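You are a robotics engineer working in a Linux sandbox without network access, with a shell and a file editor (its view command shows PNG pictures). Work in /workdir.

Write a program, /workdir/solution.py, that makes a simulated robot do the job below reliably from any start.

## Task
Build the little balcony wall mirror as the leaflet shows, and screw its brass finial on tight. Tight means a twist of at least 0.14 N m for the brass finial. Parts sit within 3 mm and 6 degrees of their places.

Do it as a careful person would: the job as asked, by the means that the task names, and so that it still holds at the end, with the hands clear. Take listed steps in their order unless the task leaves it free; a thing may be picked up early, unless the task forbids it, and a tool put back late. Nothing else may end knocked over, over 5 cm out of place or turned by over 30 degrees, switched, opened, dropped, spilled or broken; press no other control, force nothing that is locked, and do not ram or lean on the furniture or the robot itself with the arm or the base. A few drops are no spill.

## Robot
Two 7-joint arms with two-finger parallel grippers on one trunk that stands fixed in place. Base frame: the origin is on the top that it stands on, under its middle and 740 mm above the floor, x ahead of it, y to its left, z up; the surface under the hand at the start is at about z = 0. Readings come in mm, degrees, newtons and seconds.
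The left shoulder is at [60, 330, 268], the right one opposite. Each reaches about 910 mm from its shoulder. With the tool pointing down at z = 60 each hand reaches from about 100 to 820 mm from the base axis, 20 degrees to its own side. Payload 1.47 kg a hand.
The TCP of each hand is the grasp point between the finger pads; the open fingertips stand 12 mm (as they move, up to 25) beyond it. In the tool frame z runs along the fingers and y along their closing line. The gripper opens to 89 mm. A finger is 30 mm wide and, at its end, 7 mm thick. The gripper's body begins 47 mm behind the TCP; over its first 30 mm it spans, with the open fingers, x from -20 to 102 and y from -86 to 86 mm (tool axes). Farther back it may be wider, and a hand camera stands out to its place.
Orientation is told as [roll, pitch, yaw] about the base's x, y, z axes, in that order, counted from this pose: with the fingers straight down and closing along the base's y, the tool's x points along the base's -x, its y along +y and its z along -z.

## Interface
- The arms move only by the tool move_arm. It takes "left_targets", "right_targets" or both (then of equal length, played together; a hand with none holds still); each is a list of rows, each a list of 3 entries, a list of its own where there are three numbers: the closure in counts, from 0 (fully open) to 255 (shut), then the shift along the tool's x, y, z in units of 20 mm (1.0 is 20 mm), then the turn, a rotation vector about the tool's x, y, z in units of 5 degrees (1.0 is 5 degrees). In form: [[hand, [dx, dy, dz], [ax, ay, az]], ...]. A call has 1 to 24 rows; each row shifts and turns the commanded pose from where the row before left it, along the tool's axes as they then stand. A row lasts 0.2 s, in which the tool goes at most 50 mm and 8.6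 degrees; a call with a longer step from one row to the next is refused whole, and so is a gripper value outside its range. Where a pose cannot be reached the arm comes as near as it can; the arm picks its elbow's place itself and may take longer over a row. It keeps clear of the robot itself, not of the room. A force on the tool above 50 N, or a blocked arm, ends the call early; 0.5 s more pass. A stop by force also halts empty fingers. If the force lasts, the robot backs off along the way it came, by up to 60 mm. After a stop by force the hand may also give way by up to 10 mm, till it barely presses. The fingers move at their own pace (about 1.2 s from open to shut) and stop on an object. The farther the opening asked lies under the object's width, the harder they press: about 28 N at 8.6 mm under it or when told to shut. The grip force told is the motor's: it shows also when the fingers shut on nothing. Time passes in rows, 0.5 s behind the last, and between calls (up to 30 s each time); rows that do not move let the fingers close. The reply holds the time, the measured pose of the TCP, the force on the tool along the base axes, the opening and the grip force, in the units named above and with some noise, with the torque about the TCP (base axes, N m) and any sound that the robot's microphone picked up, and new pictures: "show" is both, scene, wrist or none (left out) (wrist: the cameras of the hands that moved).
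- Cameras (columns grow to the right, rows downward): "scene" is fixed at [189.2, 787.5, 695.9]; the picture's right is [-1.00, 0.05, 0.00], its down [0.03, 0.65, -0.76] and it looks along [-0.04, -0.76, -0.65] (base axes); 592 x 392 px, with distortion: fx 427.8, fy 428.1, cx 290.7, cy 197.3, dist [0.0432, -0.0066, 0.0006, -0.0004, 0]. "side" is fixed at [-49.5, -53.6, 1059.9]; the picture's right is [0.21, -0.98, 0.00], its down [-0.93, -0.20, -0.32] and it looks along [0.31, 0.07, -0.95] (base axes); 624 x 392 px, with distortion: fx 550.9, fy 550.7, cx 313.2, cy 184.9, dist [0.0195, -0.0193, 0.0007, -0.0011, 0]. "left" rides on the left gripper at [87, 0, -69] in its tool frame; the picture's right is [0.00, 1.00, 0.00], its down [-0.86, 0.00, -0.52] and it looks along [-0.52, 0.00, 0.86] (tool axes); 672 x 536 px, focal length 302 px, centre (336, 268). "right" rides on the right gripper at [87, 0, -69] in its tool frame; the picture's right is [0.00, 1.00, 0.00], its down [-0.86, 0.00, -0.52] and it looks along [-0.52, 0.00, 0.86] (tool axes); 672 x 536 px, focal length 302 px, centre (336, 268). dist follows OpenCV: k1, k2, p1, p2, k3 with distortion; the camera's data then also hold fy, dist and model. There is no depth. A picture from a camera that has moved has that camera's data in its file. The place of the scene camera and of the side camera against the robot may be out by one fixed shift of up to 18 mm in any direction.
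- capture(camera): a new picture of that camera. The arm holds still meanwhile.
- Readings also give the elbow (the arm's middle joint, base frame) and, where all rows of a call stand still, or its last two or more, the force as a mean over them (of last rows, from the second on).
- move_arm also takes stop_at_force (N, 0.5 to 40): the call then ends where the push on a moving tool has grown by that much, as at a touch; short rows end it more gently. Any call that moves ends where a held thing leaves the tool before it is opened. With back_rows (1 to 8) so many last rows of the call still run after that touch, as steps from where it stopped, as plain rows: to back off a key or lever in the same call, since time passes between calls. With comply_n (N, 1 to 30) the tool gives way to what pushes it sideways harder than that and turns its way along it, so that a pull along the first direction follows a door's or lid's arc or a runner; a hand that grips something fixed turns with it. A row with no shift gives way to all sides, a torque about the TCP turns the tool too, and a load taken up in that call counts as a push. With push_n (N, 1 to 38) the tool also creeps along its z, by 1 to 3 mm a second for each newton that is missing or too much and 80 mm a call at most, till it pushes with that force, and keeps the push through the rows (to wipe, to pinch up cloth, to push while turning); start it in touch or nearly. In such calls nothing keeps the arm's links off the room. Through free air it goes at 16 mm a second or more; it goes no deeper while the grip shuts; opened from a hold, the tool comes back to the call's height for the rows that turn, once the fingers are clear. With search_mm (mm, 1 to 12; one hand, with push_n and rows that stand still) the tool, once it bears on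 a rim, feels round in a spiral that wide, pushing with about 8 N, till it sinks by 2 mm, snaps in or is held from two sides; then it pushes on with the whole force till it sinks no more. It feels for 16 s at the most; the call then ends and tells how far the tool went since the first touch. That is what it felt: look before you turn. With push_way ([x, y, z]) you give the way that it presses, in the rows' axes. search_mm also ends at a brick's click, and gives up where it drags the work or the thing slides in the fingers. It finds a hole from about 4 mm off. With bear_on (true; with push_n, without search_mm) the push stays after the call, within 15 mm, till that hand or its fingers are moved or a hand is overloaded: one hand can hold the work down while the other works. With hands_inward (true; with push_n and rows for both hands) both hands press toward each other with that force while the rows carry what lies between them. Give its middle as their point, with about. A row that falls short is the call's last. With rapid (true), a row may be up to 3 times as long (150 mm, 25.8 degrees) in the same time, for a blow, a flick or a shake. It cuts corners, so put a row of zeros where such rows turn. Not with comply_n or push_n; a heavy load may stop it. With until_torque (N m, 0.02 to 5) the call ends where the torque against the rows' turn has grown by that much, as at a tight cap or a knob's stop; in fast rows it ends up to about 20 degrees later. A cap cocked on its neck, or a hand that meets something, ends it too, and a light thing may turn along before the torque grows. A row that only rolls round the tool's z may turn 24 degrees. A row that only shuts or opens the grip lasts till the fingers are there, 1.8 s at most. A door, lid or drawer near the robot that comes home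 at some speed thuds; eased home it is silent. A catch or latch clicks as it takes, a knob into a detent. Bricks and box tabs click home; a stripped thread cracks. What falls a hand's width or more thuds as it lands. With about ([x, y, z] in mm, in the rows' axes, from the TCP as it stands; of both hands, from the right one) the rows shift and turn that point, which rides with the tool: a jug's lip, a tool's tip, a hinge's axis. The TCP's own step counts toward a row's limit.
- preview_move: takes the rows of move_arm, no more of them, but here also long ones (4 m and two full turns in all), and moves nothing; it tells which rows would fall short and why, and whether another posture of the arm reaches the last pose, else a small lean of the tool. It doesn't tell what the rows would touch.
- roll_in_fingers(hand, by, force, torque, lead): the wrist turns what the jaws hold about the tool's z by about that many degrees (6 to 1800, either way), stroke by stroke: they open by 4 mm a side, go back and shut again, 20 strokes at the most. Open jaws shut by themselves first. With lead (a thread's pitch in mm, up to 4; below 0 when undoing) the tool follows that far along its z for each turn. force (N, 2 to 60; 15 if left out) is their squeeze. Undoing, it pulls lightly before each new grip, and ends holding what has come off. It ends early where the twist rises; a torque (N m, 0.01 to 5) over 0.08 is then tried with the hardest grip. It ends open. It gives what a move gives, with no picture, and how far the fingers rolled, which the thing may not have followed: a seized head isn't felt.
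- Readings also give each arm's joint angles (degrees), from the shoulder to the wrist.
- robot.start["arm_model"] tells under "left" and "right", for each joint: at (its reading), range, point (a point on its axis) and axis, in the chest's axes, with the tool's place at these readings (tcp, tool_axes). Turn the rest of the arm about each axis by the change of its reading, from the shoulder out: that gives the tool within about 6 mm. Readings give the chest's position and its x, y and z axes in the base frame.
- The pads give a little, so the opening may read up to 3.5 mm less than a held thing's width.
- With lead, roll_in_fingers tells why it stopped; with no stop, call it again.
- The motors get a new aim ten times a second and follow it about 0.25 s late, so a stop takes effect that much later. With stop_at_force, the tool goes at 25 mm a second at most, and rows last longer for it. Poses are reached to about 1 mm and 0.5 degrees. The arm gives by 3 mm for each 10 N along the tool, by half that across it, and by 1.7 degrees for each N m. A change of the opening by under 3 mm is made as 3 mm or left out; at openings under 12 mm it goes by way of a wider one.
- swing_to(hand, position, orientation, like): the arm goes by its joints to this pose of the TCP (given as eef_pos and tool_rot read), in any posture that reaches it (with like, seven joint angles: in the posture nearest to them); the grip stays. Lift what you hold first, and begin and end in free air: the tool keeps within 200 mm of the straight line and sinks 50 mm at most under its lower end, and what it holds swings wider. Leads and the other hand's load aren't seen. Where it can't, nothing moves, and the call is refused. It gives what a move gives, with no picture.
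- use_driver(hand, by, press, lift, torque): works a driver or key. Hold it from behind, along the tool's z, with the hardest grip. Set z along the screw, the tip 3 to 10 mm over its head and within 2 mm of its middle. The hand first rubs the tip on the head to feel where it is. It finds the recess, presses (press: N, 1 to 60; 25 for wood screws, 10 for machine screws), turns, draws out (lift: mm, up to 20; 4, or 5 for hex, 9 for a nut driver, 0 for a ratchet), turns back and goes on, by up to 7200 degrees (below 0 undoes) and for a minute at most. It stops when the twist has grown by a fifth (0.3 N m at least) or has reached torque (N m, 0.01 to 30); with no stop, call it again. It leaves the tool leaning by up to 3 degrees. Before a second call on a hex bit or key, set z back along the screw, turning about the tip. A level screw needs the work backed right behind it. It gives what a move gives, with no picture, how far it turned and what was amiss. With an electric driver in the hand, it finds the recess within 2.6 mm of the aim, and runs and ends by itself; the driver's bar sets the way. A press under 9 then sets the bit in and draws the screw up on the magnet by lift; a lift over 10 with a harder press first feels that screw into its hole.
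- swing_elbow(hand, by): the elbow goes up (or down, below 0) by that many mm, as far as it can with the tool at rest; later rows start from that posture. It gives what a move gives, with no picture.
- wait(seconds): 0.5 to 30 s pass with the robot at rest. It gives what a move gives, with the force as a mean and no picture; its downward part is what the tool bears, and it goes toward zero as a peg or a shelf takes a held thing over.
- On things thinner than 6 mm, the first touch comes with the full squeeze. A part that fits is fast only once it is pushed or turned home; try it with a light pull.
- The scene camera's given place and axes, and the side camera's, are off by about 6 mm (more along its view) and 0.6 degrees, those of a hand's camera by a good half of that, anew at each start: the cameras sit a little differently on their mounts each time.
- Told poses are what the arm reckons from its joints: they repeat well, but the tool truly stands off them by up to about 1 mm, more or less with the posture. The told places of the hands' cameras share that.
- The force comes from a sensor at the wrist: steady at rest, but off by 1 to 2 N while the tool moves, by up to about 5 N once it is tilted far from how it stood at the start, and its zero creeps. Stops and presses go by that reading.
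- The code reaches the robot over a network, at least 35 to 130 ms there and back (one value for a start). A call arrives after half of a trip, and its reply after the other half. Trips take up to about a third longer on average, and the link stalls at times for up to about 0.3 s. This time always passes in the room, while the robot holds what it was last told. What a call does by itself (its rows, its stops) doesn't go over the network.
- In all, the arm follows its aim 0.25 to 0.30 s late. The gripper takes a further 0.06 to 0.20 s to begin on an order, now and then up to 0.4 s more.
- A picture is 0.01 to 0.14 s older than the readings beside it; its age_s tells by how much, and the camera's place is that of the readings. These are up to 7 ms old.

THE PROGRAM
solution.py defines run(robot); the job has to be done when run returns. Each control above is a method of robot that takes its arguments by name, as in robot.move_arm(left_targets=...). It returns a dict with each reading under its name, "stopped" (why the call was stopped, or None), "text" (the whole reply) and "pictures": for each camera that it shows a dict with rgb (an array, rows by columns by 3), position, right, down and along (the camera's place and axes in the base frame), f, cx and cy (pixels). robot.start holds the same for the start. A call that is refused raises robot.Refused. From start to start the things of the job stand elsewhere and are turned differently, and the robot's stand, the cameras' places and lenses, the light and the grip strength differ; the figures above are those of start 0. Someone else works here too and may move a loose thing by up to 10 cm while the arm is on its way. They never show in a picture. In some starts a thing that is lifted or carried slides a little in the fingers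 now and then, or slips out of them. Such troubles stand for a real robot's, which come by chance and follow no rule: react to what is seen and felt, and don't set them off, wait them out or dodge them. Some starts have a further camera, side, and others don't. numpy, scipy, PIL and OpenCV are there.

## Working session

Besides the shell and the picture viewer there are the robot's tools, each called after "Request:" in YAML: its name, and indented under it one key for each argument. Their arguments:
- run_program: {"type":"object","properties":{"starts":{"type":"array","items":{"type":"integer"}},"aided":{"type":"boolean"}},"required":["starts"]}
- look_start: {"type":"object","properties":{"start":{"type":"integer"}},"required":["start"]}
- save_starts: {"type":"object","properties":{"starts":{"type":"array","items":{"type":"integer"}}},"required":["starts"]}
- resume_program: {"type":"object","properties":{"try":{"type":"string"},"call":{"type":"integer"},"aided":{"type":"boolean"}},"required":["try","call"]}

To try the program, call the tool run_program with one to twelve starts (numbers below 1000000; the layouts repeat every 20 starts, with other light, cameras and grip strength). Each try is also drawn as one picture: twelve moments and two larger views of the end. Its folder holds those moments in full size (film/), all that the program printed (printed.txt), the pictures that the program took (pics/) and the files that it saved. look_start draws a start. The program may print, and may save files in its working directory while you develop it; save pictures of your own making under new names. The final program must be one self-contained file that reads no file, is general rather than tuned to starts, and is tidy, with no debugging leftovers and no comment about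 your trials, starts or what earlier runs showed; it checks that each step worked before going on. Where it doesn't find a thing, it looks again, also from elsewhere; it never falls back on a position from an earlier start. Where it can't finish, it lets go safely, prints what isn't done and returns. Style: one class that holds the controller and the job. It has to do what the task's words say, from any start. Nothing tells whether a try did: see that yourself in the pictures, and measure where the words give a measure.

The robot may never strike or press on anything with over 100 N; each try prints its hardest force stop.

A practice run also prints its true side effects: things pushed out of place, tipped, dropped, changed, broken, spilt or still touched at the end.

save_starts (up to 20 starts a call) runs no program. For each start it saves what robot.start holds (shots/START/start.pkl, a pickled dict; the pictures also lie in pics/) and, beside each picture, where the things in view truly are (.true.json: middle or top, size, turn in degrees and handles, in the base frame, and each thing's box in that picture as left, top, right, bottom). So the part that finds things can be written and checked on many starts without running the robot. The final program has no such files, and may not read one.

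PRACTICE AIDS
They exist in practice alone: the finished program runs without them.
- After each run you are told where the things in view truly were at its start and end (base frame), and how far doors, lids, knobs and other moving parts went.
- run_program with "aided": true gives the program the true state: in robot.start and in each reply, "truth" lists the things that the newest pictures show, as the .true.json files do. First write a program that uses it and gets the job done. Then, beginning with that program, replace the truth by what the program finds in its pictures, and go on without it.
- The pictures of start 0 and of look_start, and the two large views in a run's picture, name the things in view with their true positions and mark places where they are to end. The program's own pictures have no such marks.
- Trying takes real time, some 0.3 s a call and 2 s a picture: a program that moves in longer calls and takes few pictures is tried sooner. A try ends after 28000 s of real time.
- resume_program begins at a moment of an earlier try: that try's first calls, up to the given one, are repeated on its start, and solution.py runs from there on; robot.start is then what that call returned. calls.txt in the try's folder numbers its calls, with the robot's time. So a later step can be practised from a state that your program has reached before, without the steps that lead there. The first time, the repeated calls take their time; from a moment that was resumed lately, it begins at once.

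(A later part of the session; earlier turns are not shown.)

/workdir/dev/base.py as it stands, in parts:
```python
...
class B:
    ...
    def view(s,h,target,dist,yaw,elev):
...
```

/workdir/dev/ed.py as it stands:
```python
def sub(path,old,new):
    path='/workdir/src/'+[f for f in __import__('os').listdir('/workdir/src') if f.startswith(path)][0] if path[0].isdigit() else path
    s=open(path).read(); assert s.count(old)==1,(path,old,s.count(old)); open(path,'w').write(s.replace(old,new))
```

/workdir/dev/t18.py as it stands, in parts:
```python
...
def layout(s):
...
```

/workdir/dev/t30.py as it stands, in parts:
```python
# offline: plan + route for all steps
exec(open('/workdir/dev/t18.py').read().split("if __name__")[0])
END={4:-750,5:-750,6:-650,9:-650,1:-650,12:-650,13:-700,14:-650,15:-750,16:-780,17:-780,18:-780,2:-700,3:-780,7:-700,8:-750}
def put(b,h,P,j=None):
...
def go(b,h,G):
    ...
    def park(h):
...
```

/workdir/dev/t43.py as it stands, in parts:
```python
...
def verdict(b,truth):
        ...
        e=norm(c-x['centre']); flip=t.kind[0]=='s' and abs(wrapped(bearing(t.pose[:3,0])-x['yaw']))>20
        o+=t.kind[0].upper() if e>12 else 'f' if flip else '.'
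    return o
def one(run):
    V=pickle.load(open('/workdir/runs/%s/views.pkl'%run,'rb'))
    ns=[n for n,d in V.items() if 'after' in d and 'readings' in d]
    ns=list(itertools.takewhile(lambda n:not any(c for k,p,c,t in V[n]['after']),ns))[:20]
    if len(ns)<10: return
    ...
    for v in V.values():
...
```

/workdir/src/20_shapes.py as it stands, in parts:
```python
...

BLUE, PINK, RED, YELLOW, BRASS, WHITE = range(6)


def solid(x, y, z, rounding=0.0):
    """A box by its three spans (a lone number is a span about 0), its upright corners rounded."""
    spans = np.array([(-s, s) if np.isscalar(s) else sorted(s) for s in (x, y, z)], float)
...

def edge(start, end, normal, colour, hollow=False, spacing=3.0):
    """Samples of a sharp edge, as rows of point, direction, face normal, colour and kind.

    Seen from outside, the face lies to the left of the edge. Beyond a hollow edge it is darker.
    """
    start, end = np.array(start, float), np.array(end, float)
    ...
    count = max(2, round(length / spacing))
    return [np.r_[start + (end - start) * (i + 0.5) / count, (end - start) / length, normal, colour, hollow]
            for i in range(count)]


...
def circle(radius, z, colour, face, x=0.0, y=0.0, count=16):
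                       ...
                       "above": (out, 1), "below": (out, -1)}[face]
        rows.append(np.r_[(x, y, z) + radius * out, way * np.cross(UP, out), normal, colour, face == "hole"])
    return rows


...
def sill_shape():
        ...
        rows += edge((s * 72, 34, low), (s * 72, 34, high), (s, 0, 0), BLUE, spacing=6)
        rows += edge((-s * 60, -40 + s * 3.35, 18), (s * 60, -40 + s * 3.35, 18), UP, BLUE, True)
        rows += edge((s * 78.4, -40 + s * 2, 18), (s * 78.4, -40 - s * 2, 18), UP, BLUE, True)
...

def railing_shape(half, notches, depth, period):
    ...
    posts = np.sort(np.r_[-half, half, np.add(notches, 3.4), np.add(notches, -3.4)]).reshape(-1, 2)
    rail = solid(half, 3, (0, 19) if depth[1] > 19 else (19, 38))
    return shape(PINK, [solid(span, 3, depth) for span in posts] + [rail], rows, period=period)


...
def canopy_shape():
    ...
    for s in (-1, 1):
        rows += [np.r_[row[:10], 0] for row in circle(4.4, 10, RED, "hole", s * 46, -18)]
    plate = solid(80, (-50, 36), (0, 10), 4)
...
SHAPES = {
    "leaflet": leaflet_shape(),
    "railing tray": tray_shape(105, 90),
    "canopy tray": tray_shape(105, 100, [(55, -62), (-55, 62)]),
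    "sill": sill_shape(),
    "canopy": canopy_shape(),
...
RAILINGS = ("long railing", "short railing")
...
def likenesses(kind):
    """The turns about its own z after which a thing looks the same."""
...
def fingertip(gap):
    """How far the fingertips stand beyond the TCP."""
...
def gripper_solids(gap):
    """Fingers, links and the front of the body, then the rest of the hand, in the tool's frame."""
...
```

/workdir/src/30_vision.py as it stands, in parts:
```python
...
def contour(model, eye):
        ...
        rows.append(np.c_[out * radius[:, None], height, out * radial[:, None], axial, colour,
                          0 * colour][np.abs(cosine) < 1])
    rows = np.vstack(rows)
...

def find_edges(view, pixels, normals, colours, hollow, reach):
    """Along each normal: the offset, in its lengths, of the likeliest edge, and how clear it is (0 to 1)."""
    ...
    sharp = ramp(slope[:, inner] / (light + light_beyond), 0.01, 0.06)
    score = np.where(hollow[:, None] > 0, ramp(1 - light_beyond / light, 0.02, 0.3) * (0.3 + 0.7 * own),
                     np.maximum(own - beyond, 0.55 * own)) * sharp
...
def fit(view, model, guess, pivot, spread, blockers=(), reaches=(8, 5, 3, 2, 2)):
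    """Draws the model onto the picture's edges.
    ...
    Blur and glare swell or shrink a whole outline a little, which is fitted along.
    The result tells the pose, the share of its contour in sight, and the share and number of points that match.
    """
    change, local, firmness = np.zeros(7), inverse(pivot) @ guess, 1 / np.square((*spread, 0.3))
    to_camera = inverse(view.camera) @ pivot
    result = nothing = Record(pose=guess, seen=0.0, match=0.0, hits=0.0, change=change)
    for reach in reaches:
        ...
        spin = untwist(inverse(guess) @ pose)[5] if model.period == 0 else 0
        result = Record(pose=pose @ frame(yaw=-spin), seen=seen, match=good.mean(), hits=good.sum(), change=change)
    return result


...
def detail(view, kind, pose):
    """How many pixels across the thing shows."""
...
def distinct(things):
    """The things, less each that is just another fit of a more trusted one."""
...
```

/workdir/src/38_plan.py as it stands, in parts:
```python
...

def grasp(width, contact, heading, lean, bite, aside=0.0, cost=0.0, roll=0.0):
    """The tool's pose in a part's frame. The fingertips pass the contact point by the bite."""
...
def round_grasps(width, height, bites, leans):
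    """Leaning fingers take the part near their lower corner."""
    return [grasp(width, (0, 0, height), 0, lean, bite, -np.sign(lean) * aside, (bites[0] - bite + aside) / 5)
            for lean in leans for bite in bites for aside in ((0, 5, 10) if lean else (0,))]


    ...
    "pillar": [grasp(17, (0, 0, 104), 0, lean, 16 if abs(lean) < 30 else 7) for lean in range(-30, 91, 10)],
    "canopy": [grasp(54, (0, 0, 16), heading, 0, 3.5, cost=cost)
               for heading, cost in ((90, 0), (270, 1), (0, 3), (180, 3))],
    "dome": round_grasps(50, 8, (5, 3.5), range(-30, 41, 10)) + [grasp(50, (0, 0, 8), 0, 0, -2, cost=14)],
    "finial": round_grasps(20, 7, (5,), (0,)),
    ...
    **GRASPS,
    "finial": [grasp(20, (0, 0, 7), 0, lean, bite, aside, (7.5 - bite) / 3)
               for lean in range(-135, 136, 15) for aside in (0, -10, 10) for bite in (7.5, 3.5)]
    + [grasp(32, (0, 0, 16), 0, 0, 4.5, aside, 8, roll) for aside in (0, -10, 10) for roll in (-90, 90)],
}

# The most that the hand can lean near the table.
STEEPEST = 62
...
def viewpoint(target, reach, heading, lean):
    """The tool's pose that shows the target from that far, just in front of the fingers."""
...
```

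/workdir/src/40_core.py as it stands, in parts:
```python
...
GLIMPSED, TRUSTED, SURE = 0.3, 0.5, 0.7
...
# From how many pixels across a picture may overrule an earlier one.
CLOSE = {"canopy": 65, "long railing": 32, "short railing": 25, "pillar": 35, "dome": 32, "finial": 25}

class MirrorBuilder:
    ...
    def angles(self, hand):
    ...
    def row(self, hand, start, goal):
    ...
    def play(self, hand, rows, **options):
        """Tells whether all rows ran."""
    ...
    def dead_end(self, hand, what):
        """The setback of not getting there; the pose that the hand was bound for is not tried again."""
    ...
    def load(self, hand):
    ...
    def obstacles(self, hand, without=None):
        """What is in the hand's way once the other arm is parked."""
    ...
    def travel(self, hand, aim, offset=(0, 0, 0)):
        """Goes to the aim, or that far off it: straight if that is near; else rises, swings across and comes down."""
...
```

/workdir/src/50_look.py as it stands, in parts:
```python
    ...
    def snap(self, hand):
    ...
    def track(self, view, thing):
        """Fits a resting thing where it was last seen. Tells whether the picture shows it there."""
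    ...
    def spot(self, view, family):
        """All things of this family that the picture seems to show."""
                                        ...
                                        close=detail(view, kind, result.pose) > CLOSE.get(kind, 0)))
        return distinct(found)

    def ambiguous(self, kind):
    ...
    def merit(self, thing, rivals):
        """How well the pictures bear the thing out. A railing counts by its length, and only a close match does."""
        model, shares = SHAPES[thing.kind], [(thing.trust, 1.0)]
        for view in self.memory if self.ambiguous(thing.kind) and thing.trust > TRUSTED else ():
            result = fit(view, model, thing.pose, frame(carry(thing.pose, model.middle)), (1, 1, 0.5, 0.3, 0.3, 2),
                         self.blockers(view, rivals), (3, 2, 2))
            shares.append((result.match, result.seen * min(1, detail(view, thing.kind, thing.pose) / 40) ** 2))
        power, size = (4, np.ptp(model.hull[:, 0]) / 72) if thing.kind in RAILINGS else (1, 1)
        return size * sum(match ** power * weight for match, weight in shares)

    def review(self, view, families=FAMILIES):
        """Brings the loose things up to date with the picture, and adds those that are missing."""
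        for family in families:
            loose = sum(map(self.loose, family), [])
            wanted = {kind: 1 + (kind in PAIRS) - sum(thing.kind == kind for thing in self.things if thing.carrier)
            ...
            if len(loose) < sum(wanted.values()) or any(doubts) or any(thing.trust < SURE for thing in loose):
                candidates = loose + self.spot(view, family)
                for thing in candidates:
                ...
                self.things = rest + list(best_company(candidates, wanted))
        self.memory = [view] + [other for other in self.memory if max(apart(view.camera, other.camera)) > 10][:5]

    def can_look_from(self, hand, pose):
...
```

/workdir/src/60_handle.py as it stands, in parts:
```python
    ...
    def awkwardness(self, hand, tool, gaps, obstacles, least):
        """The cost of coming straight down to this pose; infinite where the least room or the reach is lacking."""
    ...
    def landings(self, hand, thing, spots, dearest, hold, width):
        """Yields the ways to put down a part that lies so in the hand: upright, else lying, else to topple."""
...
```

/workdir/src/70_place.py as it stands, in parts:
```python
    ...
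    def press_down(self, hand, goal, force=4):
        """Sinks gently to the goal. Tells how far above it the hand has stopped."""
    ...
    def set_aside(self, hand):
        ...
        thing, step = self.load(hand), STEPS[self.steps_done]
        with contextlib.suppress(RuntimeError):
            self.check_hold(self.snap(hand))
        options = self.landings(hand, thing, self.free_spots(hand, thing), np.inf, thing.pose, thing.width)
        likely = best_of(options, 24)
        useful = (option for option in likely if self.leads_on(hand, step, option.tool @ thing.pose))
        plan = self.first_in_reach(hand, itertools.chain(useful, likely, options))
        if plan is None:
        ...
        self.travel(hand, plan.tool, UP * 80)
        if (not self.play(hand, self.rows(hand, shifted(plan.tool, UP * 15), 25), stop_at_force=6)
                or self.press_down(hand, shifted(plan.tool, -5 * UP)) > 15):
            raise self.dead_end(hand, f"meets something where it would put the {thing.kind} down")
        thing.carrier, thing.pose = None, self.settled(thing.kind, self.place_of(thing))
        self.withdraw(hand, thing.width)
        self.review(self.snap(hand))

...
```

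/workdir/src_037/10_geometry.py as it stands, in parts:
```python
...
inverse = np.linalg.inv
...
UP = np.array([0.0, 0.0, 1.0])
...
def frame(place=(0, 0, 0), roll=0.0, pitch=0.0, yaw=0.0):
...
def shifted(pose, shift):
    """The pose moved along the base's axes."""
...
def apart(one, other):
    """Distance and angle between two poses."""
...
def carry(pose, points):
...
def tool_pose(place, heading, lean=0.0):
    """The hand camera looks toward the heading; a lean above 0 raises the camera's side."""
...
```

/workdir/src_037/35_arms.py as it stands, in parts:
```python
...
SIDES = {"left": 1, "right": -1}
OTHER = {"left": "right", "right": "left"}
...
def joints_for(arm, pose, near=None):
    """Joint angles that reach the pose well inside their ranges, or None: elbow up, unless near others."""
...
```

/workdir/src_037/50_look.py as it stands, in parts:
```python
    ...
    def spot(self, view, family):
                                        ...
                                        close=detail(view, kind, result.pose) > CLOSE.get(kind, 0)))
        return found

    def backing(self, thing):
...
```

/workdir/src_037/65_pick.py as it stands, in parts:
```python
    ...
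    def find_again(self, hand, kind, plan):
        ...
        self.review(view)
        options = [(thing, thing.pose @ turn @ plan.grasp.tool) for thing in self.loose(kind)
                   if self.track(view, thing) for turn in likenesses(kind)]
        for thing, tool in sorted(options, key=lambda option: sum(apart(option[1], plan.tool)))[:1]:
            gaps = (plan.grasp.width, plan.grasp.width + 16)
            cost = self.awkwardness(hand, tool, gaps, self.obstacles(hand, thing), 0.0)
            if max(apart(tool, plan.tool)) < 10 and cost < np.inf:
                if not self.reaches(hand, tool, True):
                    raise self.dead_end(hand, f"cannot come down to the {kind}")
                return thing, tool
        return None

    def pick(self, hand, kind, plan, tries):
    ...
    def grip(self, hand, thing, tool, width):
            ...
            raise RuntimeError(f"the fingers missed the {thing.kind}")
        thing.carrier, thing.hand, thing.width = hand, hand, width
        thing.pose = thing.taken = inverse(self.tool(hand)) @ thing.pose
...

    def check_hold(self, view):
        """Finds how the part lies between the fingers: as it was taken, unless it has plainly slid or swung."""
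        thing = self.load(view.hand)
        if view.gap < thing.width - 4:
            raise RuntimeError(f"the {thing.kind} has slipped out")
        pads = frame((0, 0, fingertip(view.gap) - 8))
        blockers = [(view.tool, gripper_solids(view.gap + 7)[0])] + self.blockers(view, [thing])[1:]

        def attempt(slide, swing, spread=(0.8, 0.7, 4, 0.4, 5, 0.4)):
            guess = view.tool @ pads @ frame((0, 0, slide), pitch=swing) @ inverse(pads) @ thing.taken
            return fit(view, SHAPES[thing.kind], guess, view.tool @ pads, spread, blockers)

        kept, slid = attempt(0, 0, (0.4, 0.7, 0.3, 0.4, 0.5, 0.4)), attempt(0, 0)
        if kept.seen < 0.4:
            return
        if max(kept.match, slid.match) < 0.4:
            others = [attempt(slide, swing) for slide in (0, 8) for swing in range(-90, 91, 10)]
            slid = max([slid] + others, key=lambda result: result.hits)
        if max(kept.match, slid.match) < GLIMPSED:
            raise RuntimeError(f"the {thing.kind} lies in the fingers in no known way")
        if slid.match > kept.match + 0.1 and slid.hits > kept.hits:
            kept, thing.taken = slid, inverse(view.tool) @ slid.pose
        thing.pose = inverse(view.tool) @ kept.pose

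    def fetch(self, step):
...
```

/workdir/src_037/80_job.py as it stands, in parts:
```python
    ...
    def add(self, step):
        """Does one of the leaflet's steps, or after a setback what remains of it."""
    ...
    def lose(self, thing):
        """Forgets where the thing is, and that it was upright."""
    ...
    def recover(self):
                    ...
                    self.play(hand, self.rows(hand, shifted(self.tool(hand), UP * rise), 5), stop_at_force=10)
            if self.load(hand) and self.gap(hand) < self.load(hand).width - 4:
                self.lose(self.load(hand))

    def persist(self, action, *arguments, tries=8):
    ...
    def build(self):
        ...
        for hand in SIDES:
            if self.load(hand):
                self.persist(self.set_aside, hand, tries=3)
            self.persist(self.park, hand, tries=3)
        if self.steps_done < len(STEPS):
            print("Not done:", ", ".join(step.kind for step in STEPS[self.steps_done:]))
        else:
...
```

```bash
cd /workdir; python3 - <<'E'
exec(open('dev/ed.py').read())
sub('20',"""    rail = solid(half, 3, (0, 19) if depth[1] > 19 else (19, 38))
""","""    rail = solid(half, 3, (0, 19) if depth[1] > 19 else (19, 38))
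    rows = [np.r_[row[:10], END] if abs(row[4]) > 0.5 else row for row in rows]
""")
sub('20',"""BLUE, PINK, RED, YELLOW, BRASS, WHITE = range(6)
""","""BLUE, PINK, RED, YELLOW, BRASS, WHITE = range(6)

# Kinds of edges. Beyond a hollow one it is darker; those at its ends tell one railing from another.
PLAIN, HOLLOW, END = range(3)
""")
sub('20','''def edge(start, end, normal, colour, hollow=False, spacing=3.0):
    """Samples of a sharp edge, as rows of point, direction, face normal, colour and kind.

    Seen from outside, the face lies to the left of the edge. Beyond a hollow edge it is darker.
''','''def edge(start, end, normal, colour, kind=PLAIN, spacing=3.0):
    """Samples of a sharp edge, as rows of point, direction, face normal, colour and kind.

    Seen from outside, the face lies to the left of the edge.
''')
sub('20',"(end - start) / length, normal, colour, hollow]","(end - start) / length, normal, colour, kind]")
sub('20',"""        rows.append(np.r_[(x, y, z) + radius * out, way * np.cross(UP, out), normal, colour, face == "hole"])
""","""        kind = HOLLOW if face == "hole" else PLAIN
        rows.append(np.r_[(x, y, z) + radius * out, way * np.cross(UP, out), normal, colour, kind])
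""")
s=open('src/20_shapes.py').read(); s=s.replace("UP, BLUE, True)","UP, BLUE, HOLLOW)").replace("np.r_[row[:10], 0]","np.r_[row[:10], PLAIN]"); open('src/20_shapes.py','w').write(s)
sub('30',"def find_edges(view, pixels, normals, colours, hollow, reach):","def find_edges(view, pixels, normals, colours, kinds, reach):")
sub('30',"np.where(hollow[:, None] > 0, ramp","np.where(kinds[:, None] == HOLLOW, ramp")
sub('30',"""                          0 * colour][np.abs(cosine) < 1])""","""                          np.full_like(colour, PLAIN)][np.abs(cosine) < 1])""")
sub('30',"""    The result tells the pose, the share of its contour in sight, and the share and number of points that match.
""","""    The result tells the pose, the share of its contour in sight, the share and number of points that match,
    and how well each point at an end does.
""")
sub('30',"match=0.0, hits=0.0, change=change)","match=0.0, hits=0.0, ends=np.zeros(0), change=change)")
sub('30',"""        result = Record(pose=pose @ frame(yaw=-spin), seen=seen, match=good.mean(), hits=good.sum(), change=change)
""","""        result = Record(pose=pose @ frame(yaw=-spin), seen=seen, match=good.mean(), hits=good.sum(),
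                        ends=good[rows[:, 7] == END], change=change)
""")
sub('50','''        """How well the pictures bear the thing out. A railing counts by its length, and only a close match does."""
        model, shares = SHAPES[thing.kind], [(thing.trust, 1.0)]
''','''        """How well the recent pictures bear the thing out. A railing is judged by its ends."""
        model, total = SHAPES[thing.kind], thing.trust
''')
sub('50','''            shares.append((result.match, result.seen * min(1, detail(view, thing.kind, thing.pose) / 40) ** 2))
        power, size = (4, np.ptp(model.hull[:, 0]) / 72) if thing.kind in RAILINGS else (1, 1)
        return size * sum(match ** power * weight for match, weight in shares)
''','''            proof = np.sum(result.ends - 0.6) * (result.match > TRUSTED) if thing.kind in RAILINGS else result.match
            total += proof * result.seen * min(1, detail(view, thing.kind, thing.pose) / 40) ** 2
        return total
''')
sub('50','''        self.memory = [view] + [other for other in self.memory if max(apart(view.camera, other.camera)) > 10][:5]
''','')
sub('50','''and adds those that are missing."""
''','''and adds those that are missing."""
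        self.memory = [view] + [other for other in self.memory if max(apart(view.camera, other.camera)) > 10][:6]
''')
E
ns(){ grep "^#[0-9]* review" runs/$1/log.txt | head -$2 | sed 's/#\([0-9]*\).*/\1/' | paste -sd,; }; for r in 038_start48 038_start55 038_start43; do python3 dev/t44.py $r $(ns $r 16) | cut -c1-330; done
```

```text
3 
5 
8 
12 *s 0.99/3.87 e1,0 | s 0.96/2.87 e1,-180 | l 0.94/3.06 e60,-180 | s 0.94/1.66 e1,-0 | s 0.91/1.03 e1,-180 | *s 0.81/1.84 e61,0 | s 0.69/1.20 e61,-180
14 s 0.99/5.54 e1,0 | s 0.81/1.51 e60,1 | *l 0.82/4.57 e1,-180 | *s 0.80/5.56 e1,0 | *s 0.79/2.78 e1,0 | s 0.78/1.50 e60,1 | s 0.75/1.21 e60,-180 | s 0.73/2.04 e1,-180 | s 0.72/3.74 e1,-180 | s 0.62/-0.25 e60,180 | l 0.61/3.28 e60,-180 | s 0.60/-0.39 e60,0
41 *l 0.64/17.98 e1,-180 | s 0.94/17.31 e1,0 | *s 0.98/5.76 e1,0 | l 0.99/12.32 e61,-180 | s 0.95/5.74 e1,0 | *s 0.94/17.34 e1,0 | s 0.94/11.98 e0,-180 | s 0.91/2.50 e1,-180 | s 0.79/-13.85 e7,0 | s 0.57/-1.14 e60,0 | s 0.51/-0.96 e60,-180
44 l 0.60/20.38 e2,180 | *s 1.00/20.95 e0,-0 | *s 0.99/7.52 e0,-0 | s 1.00/20.69 e0,-0 | s 0.95/12.61 e0,180 | s 0.82/7.48 e3,-0 | s 0.78/2.40 e3,-180 | *l 0.60/20.50 e2,180 | s 0.56/-1.22 e60,-0 | s 0.53/-1.57 e61,179
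3 
5 *l 0.77/1.32 e61,-180
8 *l 0.77/1.38 e61,-180
12 l 0.86/2.52 e60,-180 | *l 0.92/2.22 e1,-180 | *s 0.88/3.34 e1,-0 | l 0.85/2.52 e60,-180 | s 0.84/2.19 e1,180 | s 0.83/0.57 e60,-180 | s 0.83/0.77 e60,0 | s 0.73/-0.80 e25,180 | s 0.67/-0.87 e25,0 | s 0.63/-1.75 e74,0 | s 0.60/-1.82 e75,-180
14 *l 0.92/3.85 e1,-180 | *s 0.88/4.46 e1,1 | l 0.75/3.68 e1,-180 | s 0.73/4.32 e1,1 | s 0.72/2.78 e1,-179 | s 0.70/0.69 e60,1 | s 0.69/0.34 e60,-180 | l 0.61/3.61 e60,-180
16 *l 0.92/4.77 e1,180 | s 0.96/6.17 e1,0 | l 0.97/4.53 e61,-180 | *s 0.96/6.22 e1,0 | s 0.93/3.91 e1,-180 | s 0.83/-2.18 e22,180 | s 0.83/-2.26 e22,-1 | s 0.80/-0.52 e42,-179 | s 0.78/1.52 e60,-0 | s 0.74/-4.12 e40,-0 | s 0.73/0.95 e60,-180
18 *l 0.92/5.04 e1,180 | *s 0.96/6.22 e1,0
20 *l 0.92/6.13 e1,-180 | s 0.96/7.04 e0,0 | *s 0.97/7.11 e0,0 | s 0.93/4.59 e0,-180 | s 0.87/-1.59 e25,0 | s 0.87/-3.18 e25,-180 | l 0.84/6.04 e1,-180 | s 0.77/0.98 e60,-180 | s 0.74/1.51 e60,-0 | s 0.70/-3.91 e65,-179 | s 0.70/-3.89 e65,0
23 *l 0.92/7.16 e1,-180 | *s 0.97/7.68 e0,0 | l 0.87/7.05 e1,-180 | s 0.86/7.59 e0,0 | *s 0.83/3.07 e1,1 | s 0.77/4.40 e0,-180 | s 0.76/1.42 e0,-179 | s 0.70/0.20 e60,-180 | s 0.70/-4.40 e62,-180 | s 0.69/-1.13 e60,1 | s 0.69/-4.20 e61,0 | l 0.64/3.62 e61,-180
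40 *l 0.92/7.97 e0,-180 | *s 0.98/11.98 e1,0 | s 0.99/8.90 e1,0 | *s 0.99/8.93 e1,0 | s 0.98/11.98 e1,0 | s 0.97/6.47 e1,-180 | s 0.95/7.28 e1,-180 | l 0.90/-8.20 e61,-180 | s 0.69/-1.77 e60,0 | s 0.65/-1.72 e61,-180
43 *l 0.92/8.05 e0,-180 | s 0.97/16.11 e1,0 | *s 1.00/11.29 e1,0 | *s 0.97/16.21 e1,0 | s 0.95/9.94 e1,-180 | s 0.84/-0.07 e32,-180 | l 0.80/-14.44 e64,-180 | s 0.77/-2.76 e32,0 | s 0.56/-4.96 e60,0 | s 0.51/-4.98 e60,-180
3 *l 0.76/1.23 e2,-180
5 *l 0.76/1.78 e2,-180 | l 0.61/1.73 e59,-180
8 l 0.93/1.90 e2,-180 | *l 0.93/2.03 e2,-180 | l 0.72/-2.50 e19,180
12 l 0.99/3.03 e1,-180 | *l 0.99/3.07 e2,-180 | s 0.85/-2.54 e71,-180 | s 0.85/-2.42 e71,0 | *s 0.82/4.31 e1,0 | s 0.80/2.84 e1,180 | l 0.73/2.79 e59,180 | s 0.55/-1.93 e39,0 | s 0.54/-1.57 e39,179
14 *l 0.99/4.79 e1,-180 | *s 0.82/5.45 e1,1 | s 0.82/5.42 e1,1 | l 0.80/4.64 e1,-180 | s 0.75/-0.44 e61,-0 | s 0.74/3.72 e1,-179 | s 0.73/-0.31 e61,180 | l 0.60/3.19 e59,180
16 *l 0.99/5.10 e1,-180 | *s 0.82/6.46 e1,0 | s 0.80/6.23 e1,-0 | s 0.76/4.31 e1,180
18 *l 0.99/5.10 e1,-180 | *s 0.82/6.46 e1,0
20 l 0.99/5.27 e2,-180 | *s 0.90/6.81 e2,0 | *l 0.90/5.34 e2,-180 | s 0.90/6.80 e2,0 | s 0.84/4.34 e2,180 | l 0.81/4.47 e58,180 | s 0.78/-4.77 e70,-180 | s 0.77/-4.81 e70,0 | s 0.76/-7.03 e64,-180 | s 0.76/-6.94 e64,0 | s 0.70/-5.56 e73,-179 | s 0.69/-6.10 e78,1 | s 0.67/0.70 e41,-179
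23 *l 0.91/6.57 e1,-180 | s 0.91/7.05 e1,-0 | *s 0.91/7.10 e1,-0 | l 0.90/6.52 e1,-180 | s 0.88/-0.47 e60,0 | *s 0.84/3.50 e0,0 | s 0.83/-2.50 e60,-180 | s 0.83/-0.73 e60,-180 | s 0.79/2.34 e0,-180 | s 0.78/-2.16 e60,0 | s 0.77/4.55 e1,180 | l 0.65/-4.01 e60,-180 | l 0.63/3.01 e61,-180
40 *l 0.99/12.03 e1,-180 | *s 0.74/12.53 e1,0 | s 0.72/7.23 e1,0 | l 0.99/12.03 e1,-180 | s 0.86/-4.49 e60,-180 | s 0.86/-4.53 e60,0 | s 0.78/-5.77 e59,1 | s 0.78/-5.79 e59,-179 | s 0.74/12.50 e1,-0 | *s 0.73/7.23 e1,0 | s 0.67/-17.30 e68,-0 | s 0.67/8.86 e1,180 | s 0.66/-17.56 e68,180 | s 0.65/4.82 e1,-180 | l 0.53/3.35 e63,180
47 l 0.99/16.04 e1,-180 | *s 0.75/16.44 e1,0 | s 0.73/11.27 e1,0 | *l 0.99/16.05 e1,-180 | s 0.83/-9.28 e60,-180 | s 0.83/-9.42 e60,0 | s 0.77/-23.87 e72,-180 | s 0.77/-24.09 e71,0 | s 0.76/-23.83 e62,-0 | s 0.76/-24.06 e62,180 | s 0.75/16.42 e1,0 | *s 0.73/11.27 e1,0 | s 0.66/7.24 e1,-180 | s 0.64/10.93 e1,-180
```

```bash
cd /workdir; python3 - <<'E'
exec(open('dev/ed.py').read())
sub('50',"        return distinct(found)\n","        return found\n")
sub('50',"candidates = loose + self.spot(view, family)","candidates = distinct(loose + self.spot(view, family))")
sub('dev/t43.py',"    ns=[n for n,d in V.items()","    ns=[n for n,d in (V or {}).items()")
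E
R=$(ls runs | grep "^03[268]"); (echo $R | tr ' ' '\n' | OMP_NUM_THREADS=1 timeout 570 xargs -P2 -n3 python3 dev/t43.py) 2>&1 | tail -40
```

```text
032_start14 - - - .. .. .. ... ... ... ... ... ... ... ... ... ... | from false: ['..', '..'] 11s
032_start1 - - - S .. .. .. .. .. .. ... ... ... ... | from false: ['..', '..'] 13s
032_start15 - - - ..S ..S ..S ..S ..S ..S ..S ..S ..S ..S ..S ... ... | from false: ['.', '.S'] 7s
032_start12 - - - ... ... ... ... ... ... ... ... ... ... | from false: ['..', '..'] 6s
032_start13 - - - ... ... ... ... ... ... ... ... ... ... ... ... ... | from false: ['...', '..'] 9s
032_start16 .. .. .. ... ... ... ... ... ... ... ... ... ... | from false: ['...', '...'] 12s
032_start17 . . . ... ... ... ... ... ... ... ... ... ... ... ... ... | from false: ['..', '..'] 10s
032_start3 . . . .. .. .. .. .. ... ... ... ... ... ... ... ... | from false: ['..', '...'] 17s
032_start18 . . . .. .. .. .. ... ... ... ... ... ... ... ... ... | from false: ['.S', '.S'] 14s
032_start7 L L L ... ... ... ... ... ... ... ... ... ... ... ... ... | from false: ['..', '..'] 9s
032_start2 - - - .. ... ... ... ... ... ... ... ... ... ... ... ... | from false: ['..', '..'] 7s
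032_start8 - - - .. ... ... ... ... ... ... ... ... ... ... ... ... | from false: ['..', '..'] 8s
036_start12 - - - ... ... ... ... ... ... ... ... ... ... | from false: ['..', '..'] 6s
036_start18 . . . .. .. .. .. ... ... ... ... ... ... ... ... ... | from false: ['..', '..'] 16s
036_start14 - - - .. .. .. .. .. ... ... ... ... ... ... ... ... | from false: ['..', '..'] 14s
036_start16 .. .. .. ... ... ... ... ... ... ... ... ... ... ... | from false: ['..', '..'] 10s
036_start20 - - - .. .. .. .. .. ... ... ... ... ... ... ... ... | from false: ['..', '..'] 14s
036_start25 - - - .. ... ... ... ... ... ... ... ... ... ... ... ... | from false: ['..', '..'] 8s
036_start24 . . . ... ... ... ... ... ... ... ... ... ... ... ... ... | from false: ['..', '..'] 9s
036_start29 - - - . . . . .S ... ... ... ... ... ... ... ... | from false: ['.S', '..'] 8s
036_start31 - - - LS ... ... ... ... ... ... ... ... ... ... ... ... | from false: ['.S', '.S'] 7s
038_start41 - - - S ... ... ... ... ... ... ... ... ... ... ... ... ... ... ... ... | from false: ['..', '..'] 6s
036_start39 - - - . .. .. .. ... ... ... ... ... ... ... ... ... | from false: ['...', '...'] 11s
038_start42 - - - .. ... ... ... ... ... ... ... ... ... ... ... ... | from false: ['.S', '.S'] 7s
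036_start7 L L L ... ... ... ... ... ... ... ... ... ... ... ... ... | from false: ['..', '..'] 9s
038_start43 . . . .. .. .. .. .. ... ... ... ... ... ... ... ... ... | from false: ['...', '...'] 17s
038_start44 . . . ... ... ... ... ... ... ... ... ... ... ... ... ... | from false: ['..', '..'] 9s
038_start49 - - - . . . . .S ... ... ... ... ... ... ... ... | from false: ['..', '..'] 9s
038_start46 - - - . .S .S .S .. ... ... ... ... ... ... ... ... | from false: ['..', '..'] 10s
038_start50 - - - .. ... ... ... ... ... ... ... ... ... ... ... ... | from false: ['..', '..'] 6s
038_start48 - - - .S ... ... ... ... ... ... ... ... ... ... ... ... | from false: ['..', '...'] 8s
038_start53 - - - ... ... ... ... ... ... ... ... ... ... ... ... ... | from false: ['..', '..'] 7s
038_start55 - L L .. .. .. .. .. ... ... ... ... ... ... ... ... ... ... | from false: ['..', '..'] 17s
038_start57 L L L ... ... ... ... ... ... ... ... ... ... ... ... ... | from false: ['..', '..'] 10s
038_start59 - - - . .. .. .. ... ... ... ... ... ... ... ... ... | from false: ['..', '...'] 14s
```

```bash
cd /workdir; sed -i "s/o+=t.kind\[0\].upper() if e>12/o+=t.kind[0].upper()+'(%.0f,%.2f,%.1f)'%(e,t.trust,getattr(t,'merit',0)) if e>12/" dev/t43.py; echo 032_start15 032_start18 036_start31 038_start42 | tr ' ' '\n' | OMP_NUM_THREADS=1 xargs -P2 -n2 python3 dev/t43.py
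```

```text
032_start15 - - - ..S(31,0.71,0.0) ..S(38,0.71,0.0) ..S(39,0.96,0.0) ..S(39,0.96,0.0) ..S(39,0.96,0.0) ..S(39,0.96,0.0) ..S(39,0.96,0.0) ..S(39,0.96,0.0) ..S(39,0.96,0.0) ..S(39,0.96,0.0) ..S(39,0.96,0.0) ... ... | from false: ['.', '.S(62,0.60,0.1)'] 7s
036_start31 - - - L(61,0.71,3.6)S(60,0.96,2.0) ... ... ... ... ... ... ... ... ... ... ... ... | from false: ['.S(61,0.86,0.9)', '.S(60,0.64,1.6)'] 7s
038_start42 - - - .. ... ... ... ... ... ... ... ... ... ... ... ... | from false: ['.S(61,0.86,0.2)', '.S(61,0.65,1.8)'] 7s
032_start18 . . . .. .. .. .. ... ... ... ... ... ... ... ... ... | from false: ['.S(60,0.50,0.5)', '.S(60,0.48,0.5)'] 13s
```

```bash
cd /workdir; python3 - <<'E'
exec(open('dev/ed.py').read())
# deeper bites
sub('38',"""    return [grasp(width, (0, 0, height), 0, lean, bite, -np.sign(lean) * aside, (bites[0] - bite + aside) / 5)
            for lean in leans for bite in bites for aside in ((0, 5, 10) if lean else (0,))]
""","""    return [grasp(width, (0, 0, height), 0, lean, bite, -np.sign(lean) * aside, SHALLOW * (bites[0] - bite) + aside / 5)
            for lean in leans for bite in bites for aside in ((0, 5, 10) if lean else (0,))]
""")
sub('38',"""def grasp(width, contact,""","""# A part may slide in the fingers, so this is the cost of each mm by which they take it less deep than they might.
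SHALLOW = 3


def grasp(width, contact,""")
sub('38',"[grasp(54, (0, 0, 16), heading, 0, 3.5, cost=cost)","[grasp(54, (0, 0, 16), heading, 0, 4.5, cost=cost)")
sub('38',"[grasp(50, (0, 0, 8), 0, 0, -2, cost=14)]","[grasp(50, (0, 0, 8), 0, 0, -2, cost=20)]")
sub('38',"""    "finial": [grasp(20, (0, 0, 7), 0, lean, bite, aside, (7.5 - bite) / 3)
               for lean in range(-135, 136, 15) for aside in (0, -10, 10) for bite in (7.5, 3.5)]
    + [grasp(32, (0, 0, 16), 0, 0, 4.5, aside, 8, roll) for aside in (0, -10, 10) for roll in (-90, 90)],
""","""    "finial": [grasp(20, (0, 0, 7), 0, lean, bite, aside, SHALLOW * (7.5 - bite))
               for lean in range(-135, 136, 15) for aside in (0, -10, 10) for bite in (7.5, 5.5, 3.5)]
    + [grasp(32, (0, 0, 16), 0, 0, bite, aside, 8 + SHALLOW * (7.5 - bite), roll)
       for aside in (0, -10, 10) for roll in (-90, 90) for bite in (7.5, 4.5)],
""")
# find_again never repeats itself
sub('40','"pillar": 35,','"pillar": 32,')
sub('65',"""        options = [(thing, thing.pose @ turn @ plan.grasp.tool) for thing in self.loose(kind)
                   if self.track(view, thing) for turn in likenesses(kind)]
        for thing, tool in sorted(options, key=lambda option: sum(apart(option[1], plan.tool)))[:1]:
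            gaps = (plan.grasp.width, plan.grasp.width + 16)
            cost = self.awkwardness(hand, tool, gaps, self.obstacles(hand, thing), 0.0)
            if max(apart(tool, plan.tool)) < 10 and cost < np.inf:
                if not self.reaches(hand, tool, True):
                    raise self.dead_end(hand, f"cannot come down to the {kind}")
                return thing, tool
        return None
""","""        for thing in self.loose(kind):
            shown = self.track(view, thing)
            tool = min((thing.pose @ turn @ plan.grasp.tool for turn in likenesses(kind)),
                       key=lambda tool: sum(apart(tool, plan.tool)))
            if max(apart(tool, plan.tool)) > 10:
                continue
            gaps = (plan.grasp.width, plan.grasp.width + 16)
            if not shown:
                thing.trust = 0.0
            elif self.awkwardness(hand, tool, gaps, self.obstacles(hand, thing), 0.0) == np.inf:
                return None
            elif self.reaches(hand, tool, True):
                return thing, tool
            self.out_of_reach[hand].append((plan.tool, 8))
        return None
""")
sub('65','''    def check_hold(self, view):
        """Finds how the part lies between the fingers: as it was taken, unless it has plainly slid or swung."""
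        thing = self.load(view.hand)
        if view.gap < thing.width - 4:
            raise RuntimeError(f"the {thing.kind} has slipped out")
        pads = frame((0, 0, fingertip(view.gap) - 8))
        blockers = [(view.tool, gripper_solids(view.gap + 7)[0])] + self.blockers(view, [thing])[1:]

        def attempt(slide, swing, spread=(0.8, 0.7, 4, 0.4, 5, 0.4)):
            guess = view.tool @ pads @ frame((0, 0, slide), pitch=swing) @ inverse(pads) @ thing.taken
            return fit(view, SHAPES[thing.kind], guess, view.tool @ pads, spread, blockers)

        kept, slid = attempt(0, 0, (0.4, 0.7, 0.3, 0.4, 0.5, 0.4)), attempt(0, 0)
        if kept.seen < 0.4:
            return
        if max(kept.match, slid.match) < 0.4:
            others = [attempt(slide, swing) for slide in (0, 8) for swing in range(-90, 91, 10)]
            slid = max([slid] + others, key=lambda result: result.hits)
        if max(kept.match, slid.match) < GLIMPSED:
            raise RuntimeError(f"the {thing.kind} lies in the fingers in no known way")
        if slid.match > kept.match + 0.1 and slid.hits > kept.hits:
            kept, thing.taken = slid, inverse(view.tool) @ slid.pose
        thing.pose = inverse(view.tool) @ kept.pose
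''','''    def fit_hold(self, view, thing, spread, slides=(0,), swings=(0,), **options):
        """The best fit of a held part, from where it would be after each slide and swing between the pads."""
        tool, gap = self.tool(thing.hand), self.gap(thing.hand)
        pads = frame((0, 0, fingertip(gap) - 8))
        blockers = [(tool, gripper_solids(gap + 7)[0])] + self.blockers(view, [thing])[1:]
        guesses = (tool @ pads @ frame((0, 0, slide), pitch=swing) @ inverse(pads) @ thing.taken
                   for slide in slides for swing in swings)
        return max((fit(view, SHAPES[thing.kind], guess, tool @ pads, spread, blockers, **options)
                    for guess in guesses), key=lambda result: result.hits)

    def check_hold(self, view):
        """Finds how the part lies between the fingers: as it was taken, unless it has plainly slid or swung."""
        thing, loose = self.load(view.hand), (0.8, 0.7, 4, 0.4, 5, 0.4)
        if view.gap < thing.width - 4:
            raise RuntimeError(f"the {thing.kind} has slipped out")
        kept, slid = self.fit_hold(view, thing, (0.4, 0.7, 0.3, 0.4, 0.5, 0.4)), self.fit_hold(view, thing, loose)
        if kept.seen < 0.4:
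            return
        if max(kept.match, slid.match) < 0.4 and thing.kind not in RAILINGS:
            slid = self.fit_hold(view, thing, loose, (0, 8), SWINGS)
        if max(kept.match, slid.match) < (0.4 if thing.kind in RAILINGS else GLIMPSED):
            thing.tries = 0
            raise RuntimeError(f"the {thing.kind} lies in the fingers in no known way")
        if slid.match > kept.match + 0.1 and slid.hits > kept.hits:
            kept, thing.taken = slid, inverse(view.tool) @ slid.pose
        thing.pose = inverse(view.tool) @ kept.pose

    def show_hold(self, hand):
        """A hand sees its railing only edge on, so it holds it up for the other hand to see how it hangs."""
        thing, other = self.load(hand), OTHER[hand]
        self.travel(hand, tool_pose((350, SIDES[hand] * 200, 330), 180))
        self.travel(other, viewpoint(carry(self.tool(hand), (0, 0, 50)), 340, SIDES[hand] * 90, 40))
        result = self.fit_hold(self.snap(other), thing, (10, 0.7, 10, 0.4, 8, 0.4), (0, 12, 24), SWINGS,
                               reaches=(12, 8, 5, 3, 2, 2))
        if result.match > TRUSTED:
            thing.pose = thing.taken = inverse(self.tool(hand)) @ result.pose
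        self.park(other)
''')
sub('65',"thing.carrier, thing.hand, thing.width = hand, hand, width","thing.carrier, thing.hand, thing.width, thing.doubtful = hand, hand, width, False")
sub('38',"""# The most that the hand can lean near the table.""","""# The angles by which a part may have swung between the pads.
SWINGS = range(-90, 91, 10)

# The most that the hand can lean near the table.""")
sub('70',"""        with contextlib.suppress(RuntimeError):
            self.check_hold(self.snap(hand))
        options = self.landings(""","""        with contextlib.suppress(RuntimeError):
            if thing.kind in RAILINGS and thing.doubtful:
                self.show_hold(hand)
            else:
                self.check_hold(self.snap(hand))
        options = self.landings(""")
sub('70',"""        if (not self.play(hand, self.rows(hand, shifted(plan.tool, UP * 15), 25), stop_at_force=6)
                or self.press_down(hand, shifted(plan.tool, -5 * UP)) > 15):
            raise self.dead_end(hand, f"meets something where it would put the {thing.kind} down")
""","""        if (not self.play(hand, self.rows(hand, shifted(plan.tool, UP * 15), 25), stop_at_force=6)
                or self.press_down(hand, shifted(plan.tool, -5 * UP)) > 15):
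            if not thing.doubtful:
                raise self.dead_end(hand, f"meets something where it would put the {thing.kind} down")
            self.upset.add(thing.kind)
""")
sub('80',"""            if self.load(hand) and self.gap(hand) < self.load(hand).width - 4:
                self.lose(self.load(hand))
""","""            if self.load(hand):
                self.load(hand).doubtful = True
                if self.gap(hand) < self.load(hand).width - 4:
                    self.lose(self.load(hand))
""")
E
cat > dev/t45.py <<'E'
exec(open('/workdir/dev/t30.py').read().split("if __name__")[0])
for s in (4,6):
  for h in SIDES:
    b=layout(s); b.table_end=END[s]; o=OTHER[h]
    for x in SIDES: put(b,x,tool_pose((400,max(SIDES[x]*560,b.table_end+140),480),180))
    P=tool_pose((350,SIDES[h]*200,330),180); print(h,go(b,h,P),b.angles(h))
    Q=viewpoint(carry(P,(0,0,50)),340,SIDES[h]*90,40); print(Q[:3,3],joints_for(b.arms[o],Q),b.can_look_from(o,Q),go(b,o,Q))
    print(go(b,o,tool_pose((400,max(SIDES[o]*560,b.table_end+140),480),180)))
E
python3 dev/t45.py; (OMP_NUM_THREADS=1 timeout 500 python3 dev/t30.py 0,1,2,3,4,5,6,7,8,9 5 > /tmp/a.txt & OMP_NUM_THREADS=1 timeout 500 python3 dev/t30.py 10,11,12,13,14,15,16,17,18,19 5 > /tmp/b.txt; wait; cat /tmp/a.txt /tmp/b.txt)
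```

```text
0 |||||r3> |l9> |r*35[1 [152, -14, 10] t90]> l*20[0 [460, 128, 4] t28]> l7a220>   20s
1 |||||r1> |l19> |l*33[0 [168, 4, 10] t90]> l*21[0 [513, 254, 4] t28]> l8a220>   20s
2 |||||r3> |r17(139+0+60)>(104+60+0) |l*27[0 [416, 280, 10] t90]> l*20[0 [400, 272, 4] t28]> l8a220>   21s
3 |||||r3> |r17> |r*21[0 [327, -564, 5] t30]> r8a220>   15s
4 |||||r3> |r17> |l12a220>   9s
5 |||||r2> |r17> |l11a220>   13s
6 |||||r2> |l7> |l*18[0 [400, 202, 5] t30]> l7a220>   15s
7 |||||r2> |l6> |r*39[0 [160, 16, 10] t90]>(106+60+0) l*20[0 [164, 7, 4] t28]> l8a220>   27s
8 |||||r3> |l8> |r*37[0 [340, -514, 10] t90]> r*19[0 [344, -523, 4] t28]> r7a220>   22s
9 |||||r2> |l26> |l*32[0 [394, 198, 10] t90]>(179+60+0) l*17[0 [387, 186, 5] t30]> l8a220>   20s
10 |||||r2> |l8> |l*32[0 [380, 104, 10] t90]> l*17[0 [373, 116, 5] t30]> l7a220>   22s
11 |||||r2> |l7> |l*32[0 [468, 166, 10] t90]> l*18[0 [473, 196, 5] t30]> l7a220>   20s
12 |||||r3> |r14>(102+60+0) |l*21[0 [420, 322, 4] t28]> l9a215>   24s
13 |||||r2> |l7> |l*20[0 [493, 184, 4] t28]> l7a220>   15s
14 |||||r1> |l8> |l*29[0 [428, 296, 10] t90]> l*17[0 [424, 303, 5] t30]> l7a220>   26s
15 |||||r3> |r20> |r*33[0 [172, -24, 10] t90]> l*17[0 [184, 3, 5] t30]> l8a220>   20s
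16 |||||r3> |r19> |r*37[0 [424, -120, 10] t90]> r*19[0 [436, -113, 4] t28]> r8a220>   18s
17 |||||r2> |r17> |r*40[0 [312, -574, 10] t90]> r*18[0 [327, -564, 5] t30]> r9a218>   20s
18 |||||r3> |l12> |r*20(137+0+60)[0 [327, -564, 5] t30]> r9a220>   18s
19 |||||r2> |l10> |r*38[0 [332, -494, 10] t90]> r*19[0 [347, -484, 5] t30]> r9a218>   23sTraceback (most recent call last):
  File "/workdir/dev/t45.py", line 1, in <module>
    exec(open('/workdir/dev/t30.py').read().split("if __name__")[0])
    ~~~~^^^^^^^^^^^^^^^^^^^^^^^^^^^^^^^^^^^^^^^^^^^^^^^^^^^^^^^^^^^^
  File "<string>", line 2
    exec(open('/workdir/dev/t18.py').read().split("
                                                  ^
SyntaxError: unterminated string literal (detected at line 2)
```

```bash
cd /workdir && ls src dev | head -100 && wc -l src/*.py && awk 'length>120 {print FILENAME": "FNR}' src/*.py; cat dev/t45.py; cat mk.sh dev/final.sh
```

```text
dev:
base.py
ed.py
final.sh
gather.py
lg.sh
lib.py
lib2.py
m.py
meas.py
mv.py
ortho.py
p0.pkl
prac.py
run_a.py
run_survey.py
run_x.py
st.py
sv.py
t1.py
t10.py
t11.py
t12.py
t13.py
t14.py
t15.py
t16.py
t17.py
t18.py
t19.py
t2.py
t20.py
t21.py
t22.py
t23.py
t24.py
t25.py
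t26.py
t27.py
t28.py
t29.py
t3.py
t30.py
t4.py
t40.py
t41.py
t42.py
t43.py
t44.py
t45.py
t5.py
t50.py
t51.py
t52.py
t53.py
t54.py
t6.py
t7.py
t8.py
t9.py
tq.py
tr.py

src:
10_geometry.py
20_shapes.py
30_vision.py
35_arms.py
38_plan.py
40_core.py
50_look.py
60_handle.py
65_pick.py
70_place.py
80_job.py
  103 src/10_geometry.py
  277 src/20_shapes.py
  300 src/30_vision.py
  108 src/35_arms.py
  124 src/38_plan.py
  227 src/40_core.py
  188 src/50_look.py
  144 src/60_handle.py
  105 src/65_pick.py
  230 src/70_place.py
   58 src/80_job.py
 1864 total
exec(open('/workdir/dev/t30.py').read().split("if __name__")[0])
for s in (4,6):
  for h in SIDES:
    b=layout(s); b.table_end=END[s]; o=OTHER[h]
    for x in SIDES: put(b,x,tool_pose((400,max(SIDES[x]*560,b.table_end+140),480),180))
    P=tool_pose((350,SIDES[h]*200,330),180); print(h,go(b,h,P),b.angles(h))
    Q=viewpoint(carry(P,(0,0,50)),340,SIDES[h]*90,40); print(Q[:3,3],joints_for(b.arms[o],Q),b.can_look_from(o,Q),go(b,o,Q))
    print(go(b,o,tool_pose((400,max(SIDES[o]*560,b.table_end+140),480),180)))
#!/bin/sh
cd /workdir && cat src/*.py dev/prac.py dev/$1.py > solution.py && python3 -c "exec(open('solution.py').read().replace(\"open('log.txt','w')\",'None'))" && wc -l solution.py
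#!/bin/sh
cd /workdir && { cat src/*.py | sed -e :a -e '/^\n*$/{$d;N;ba' -e '}'; printf '\n\ndef run(robot):\n    MirrorBuilder(robot).build()\n'; } > solution.py && python3 -c "exec(open('solution.py').read())" && wc -l solution.py
```

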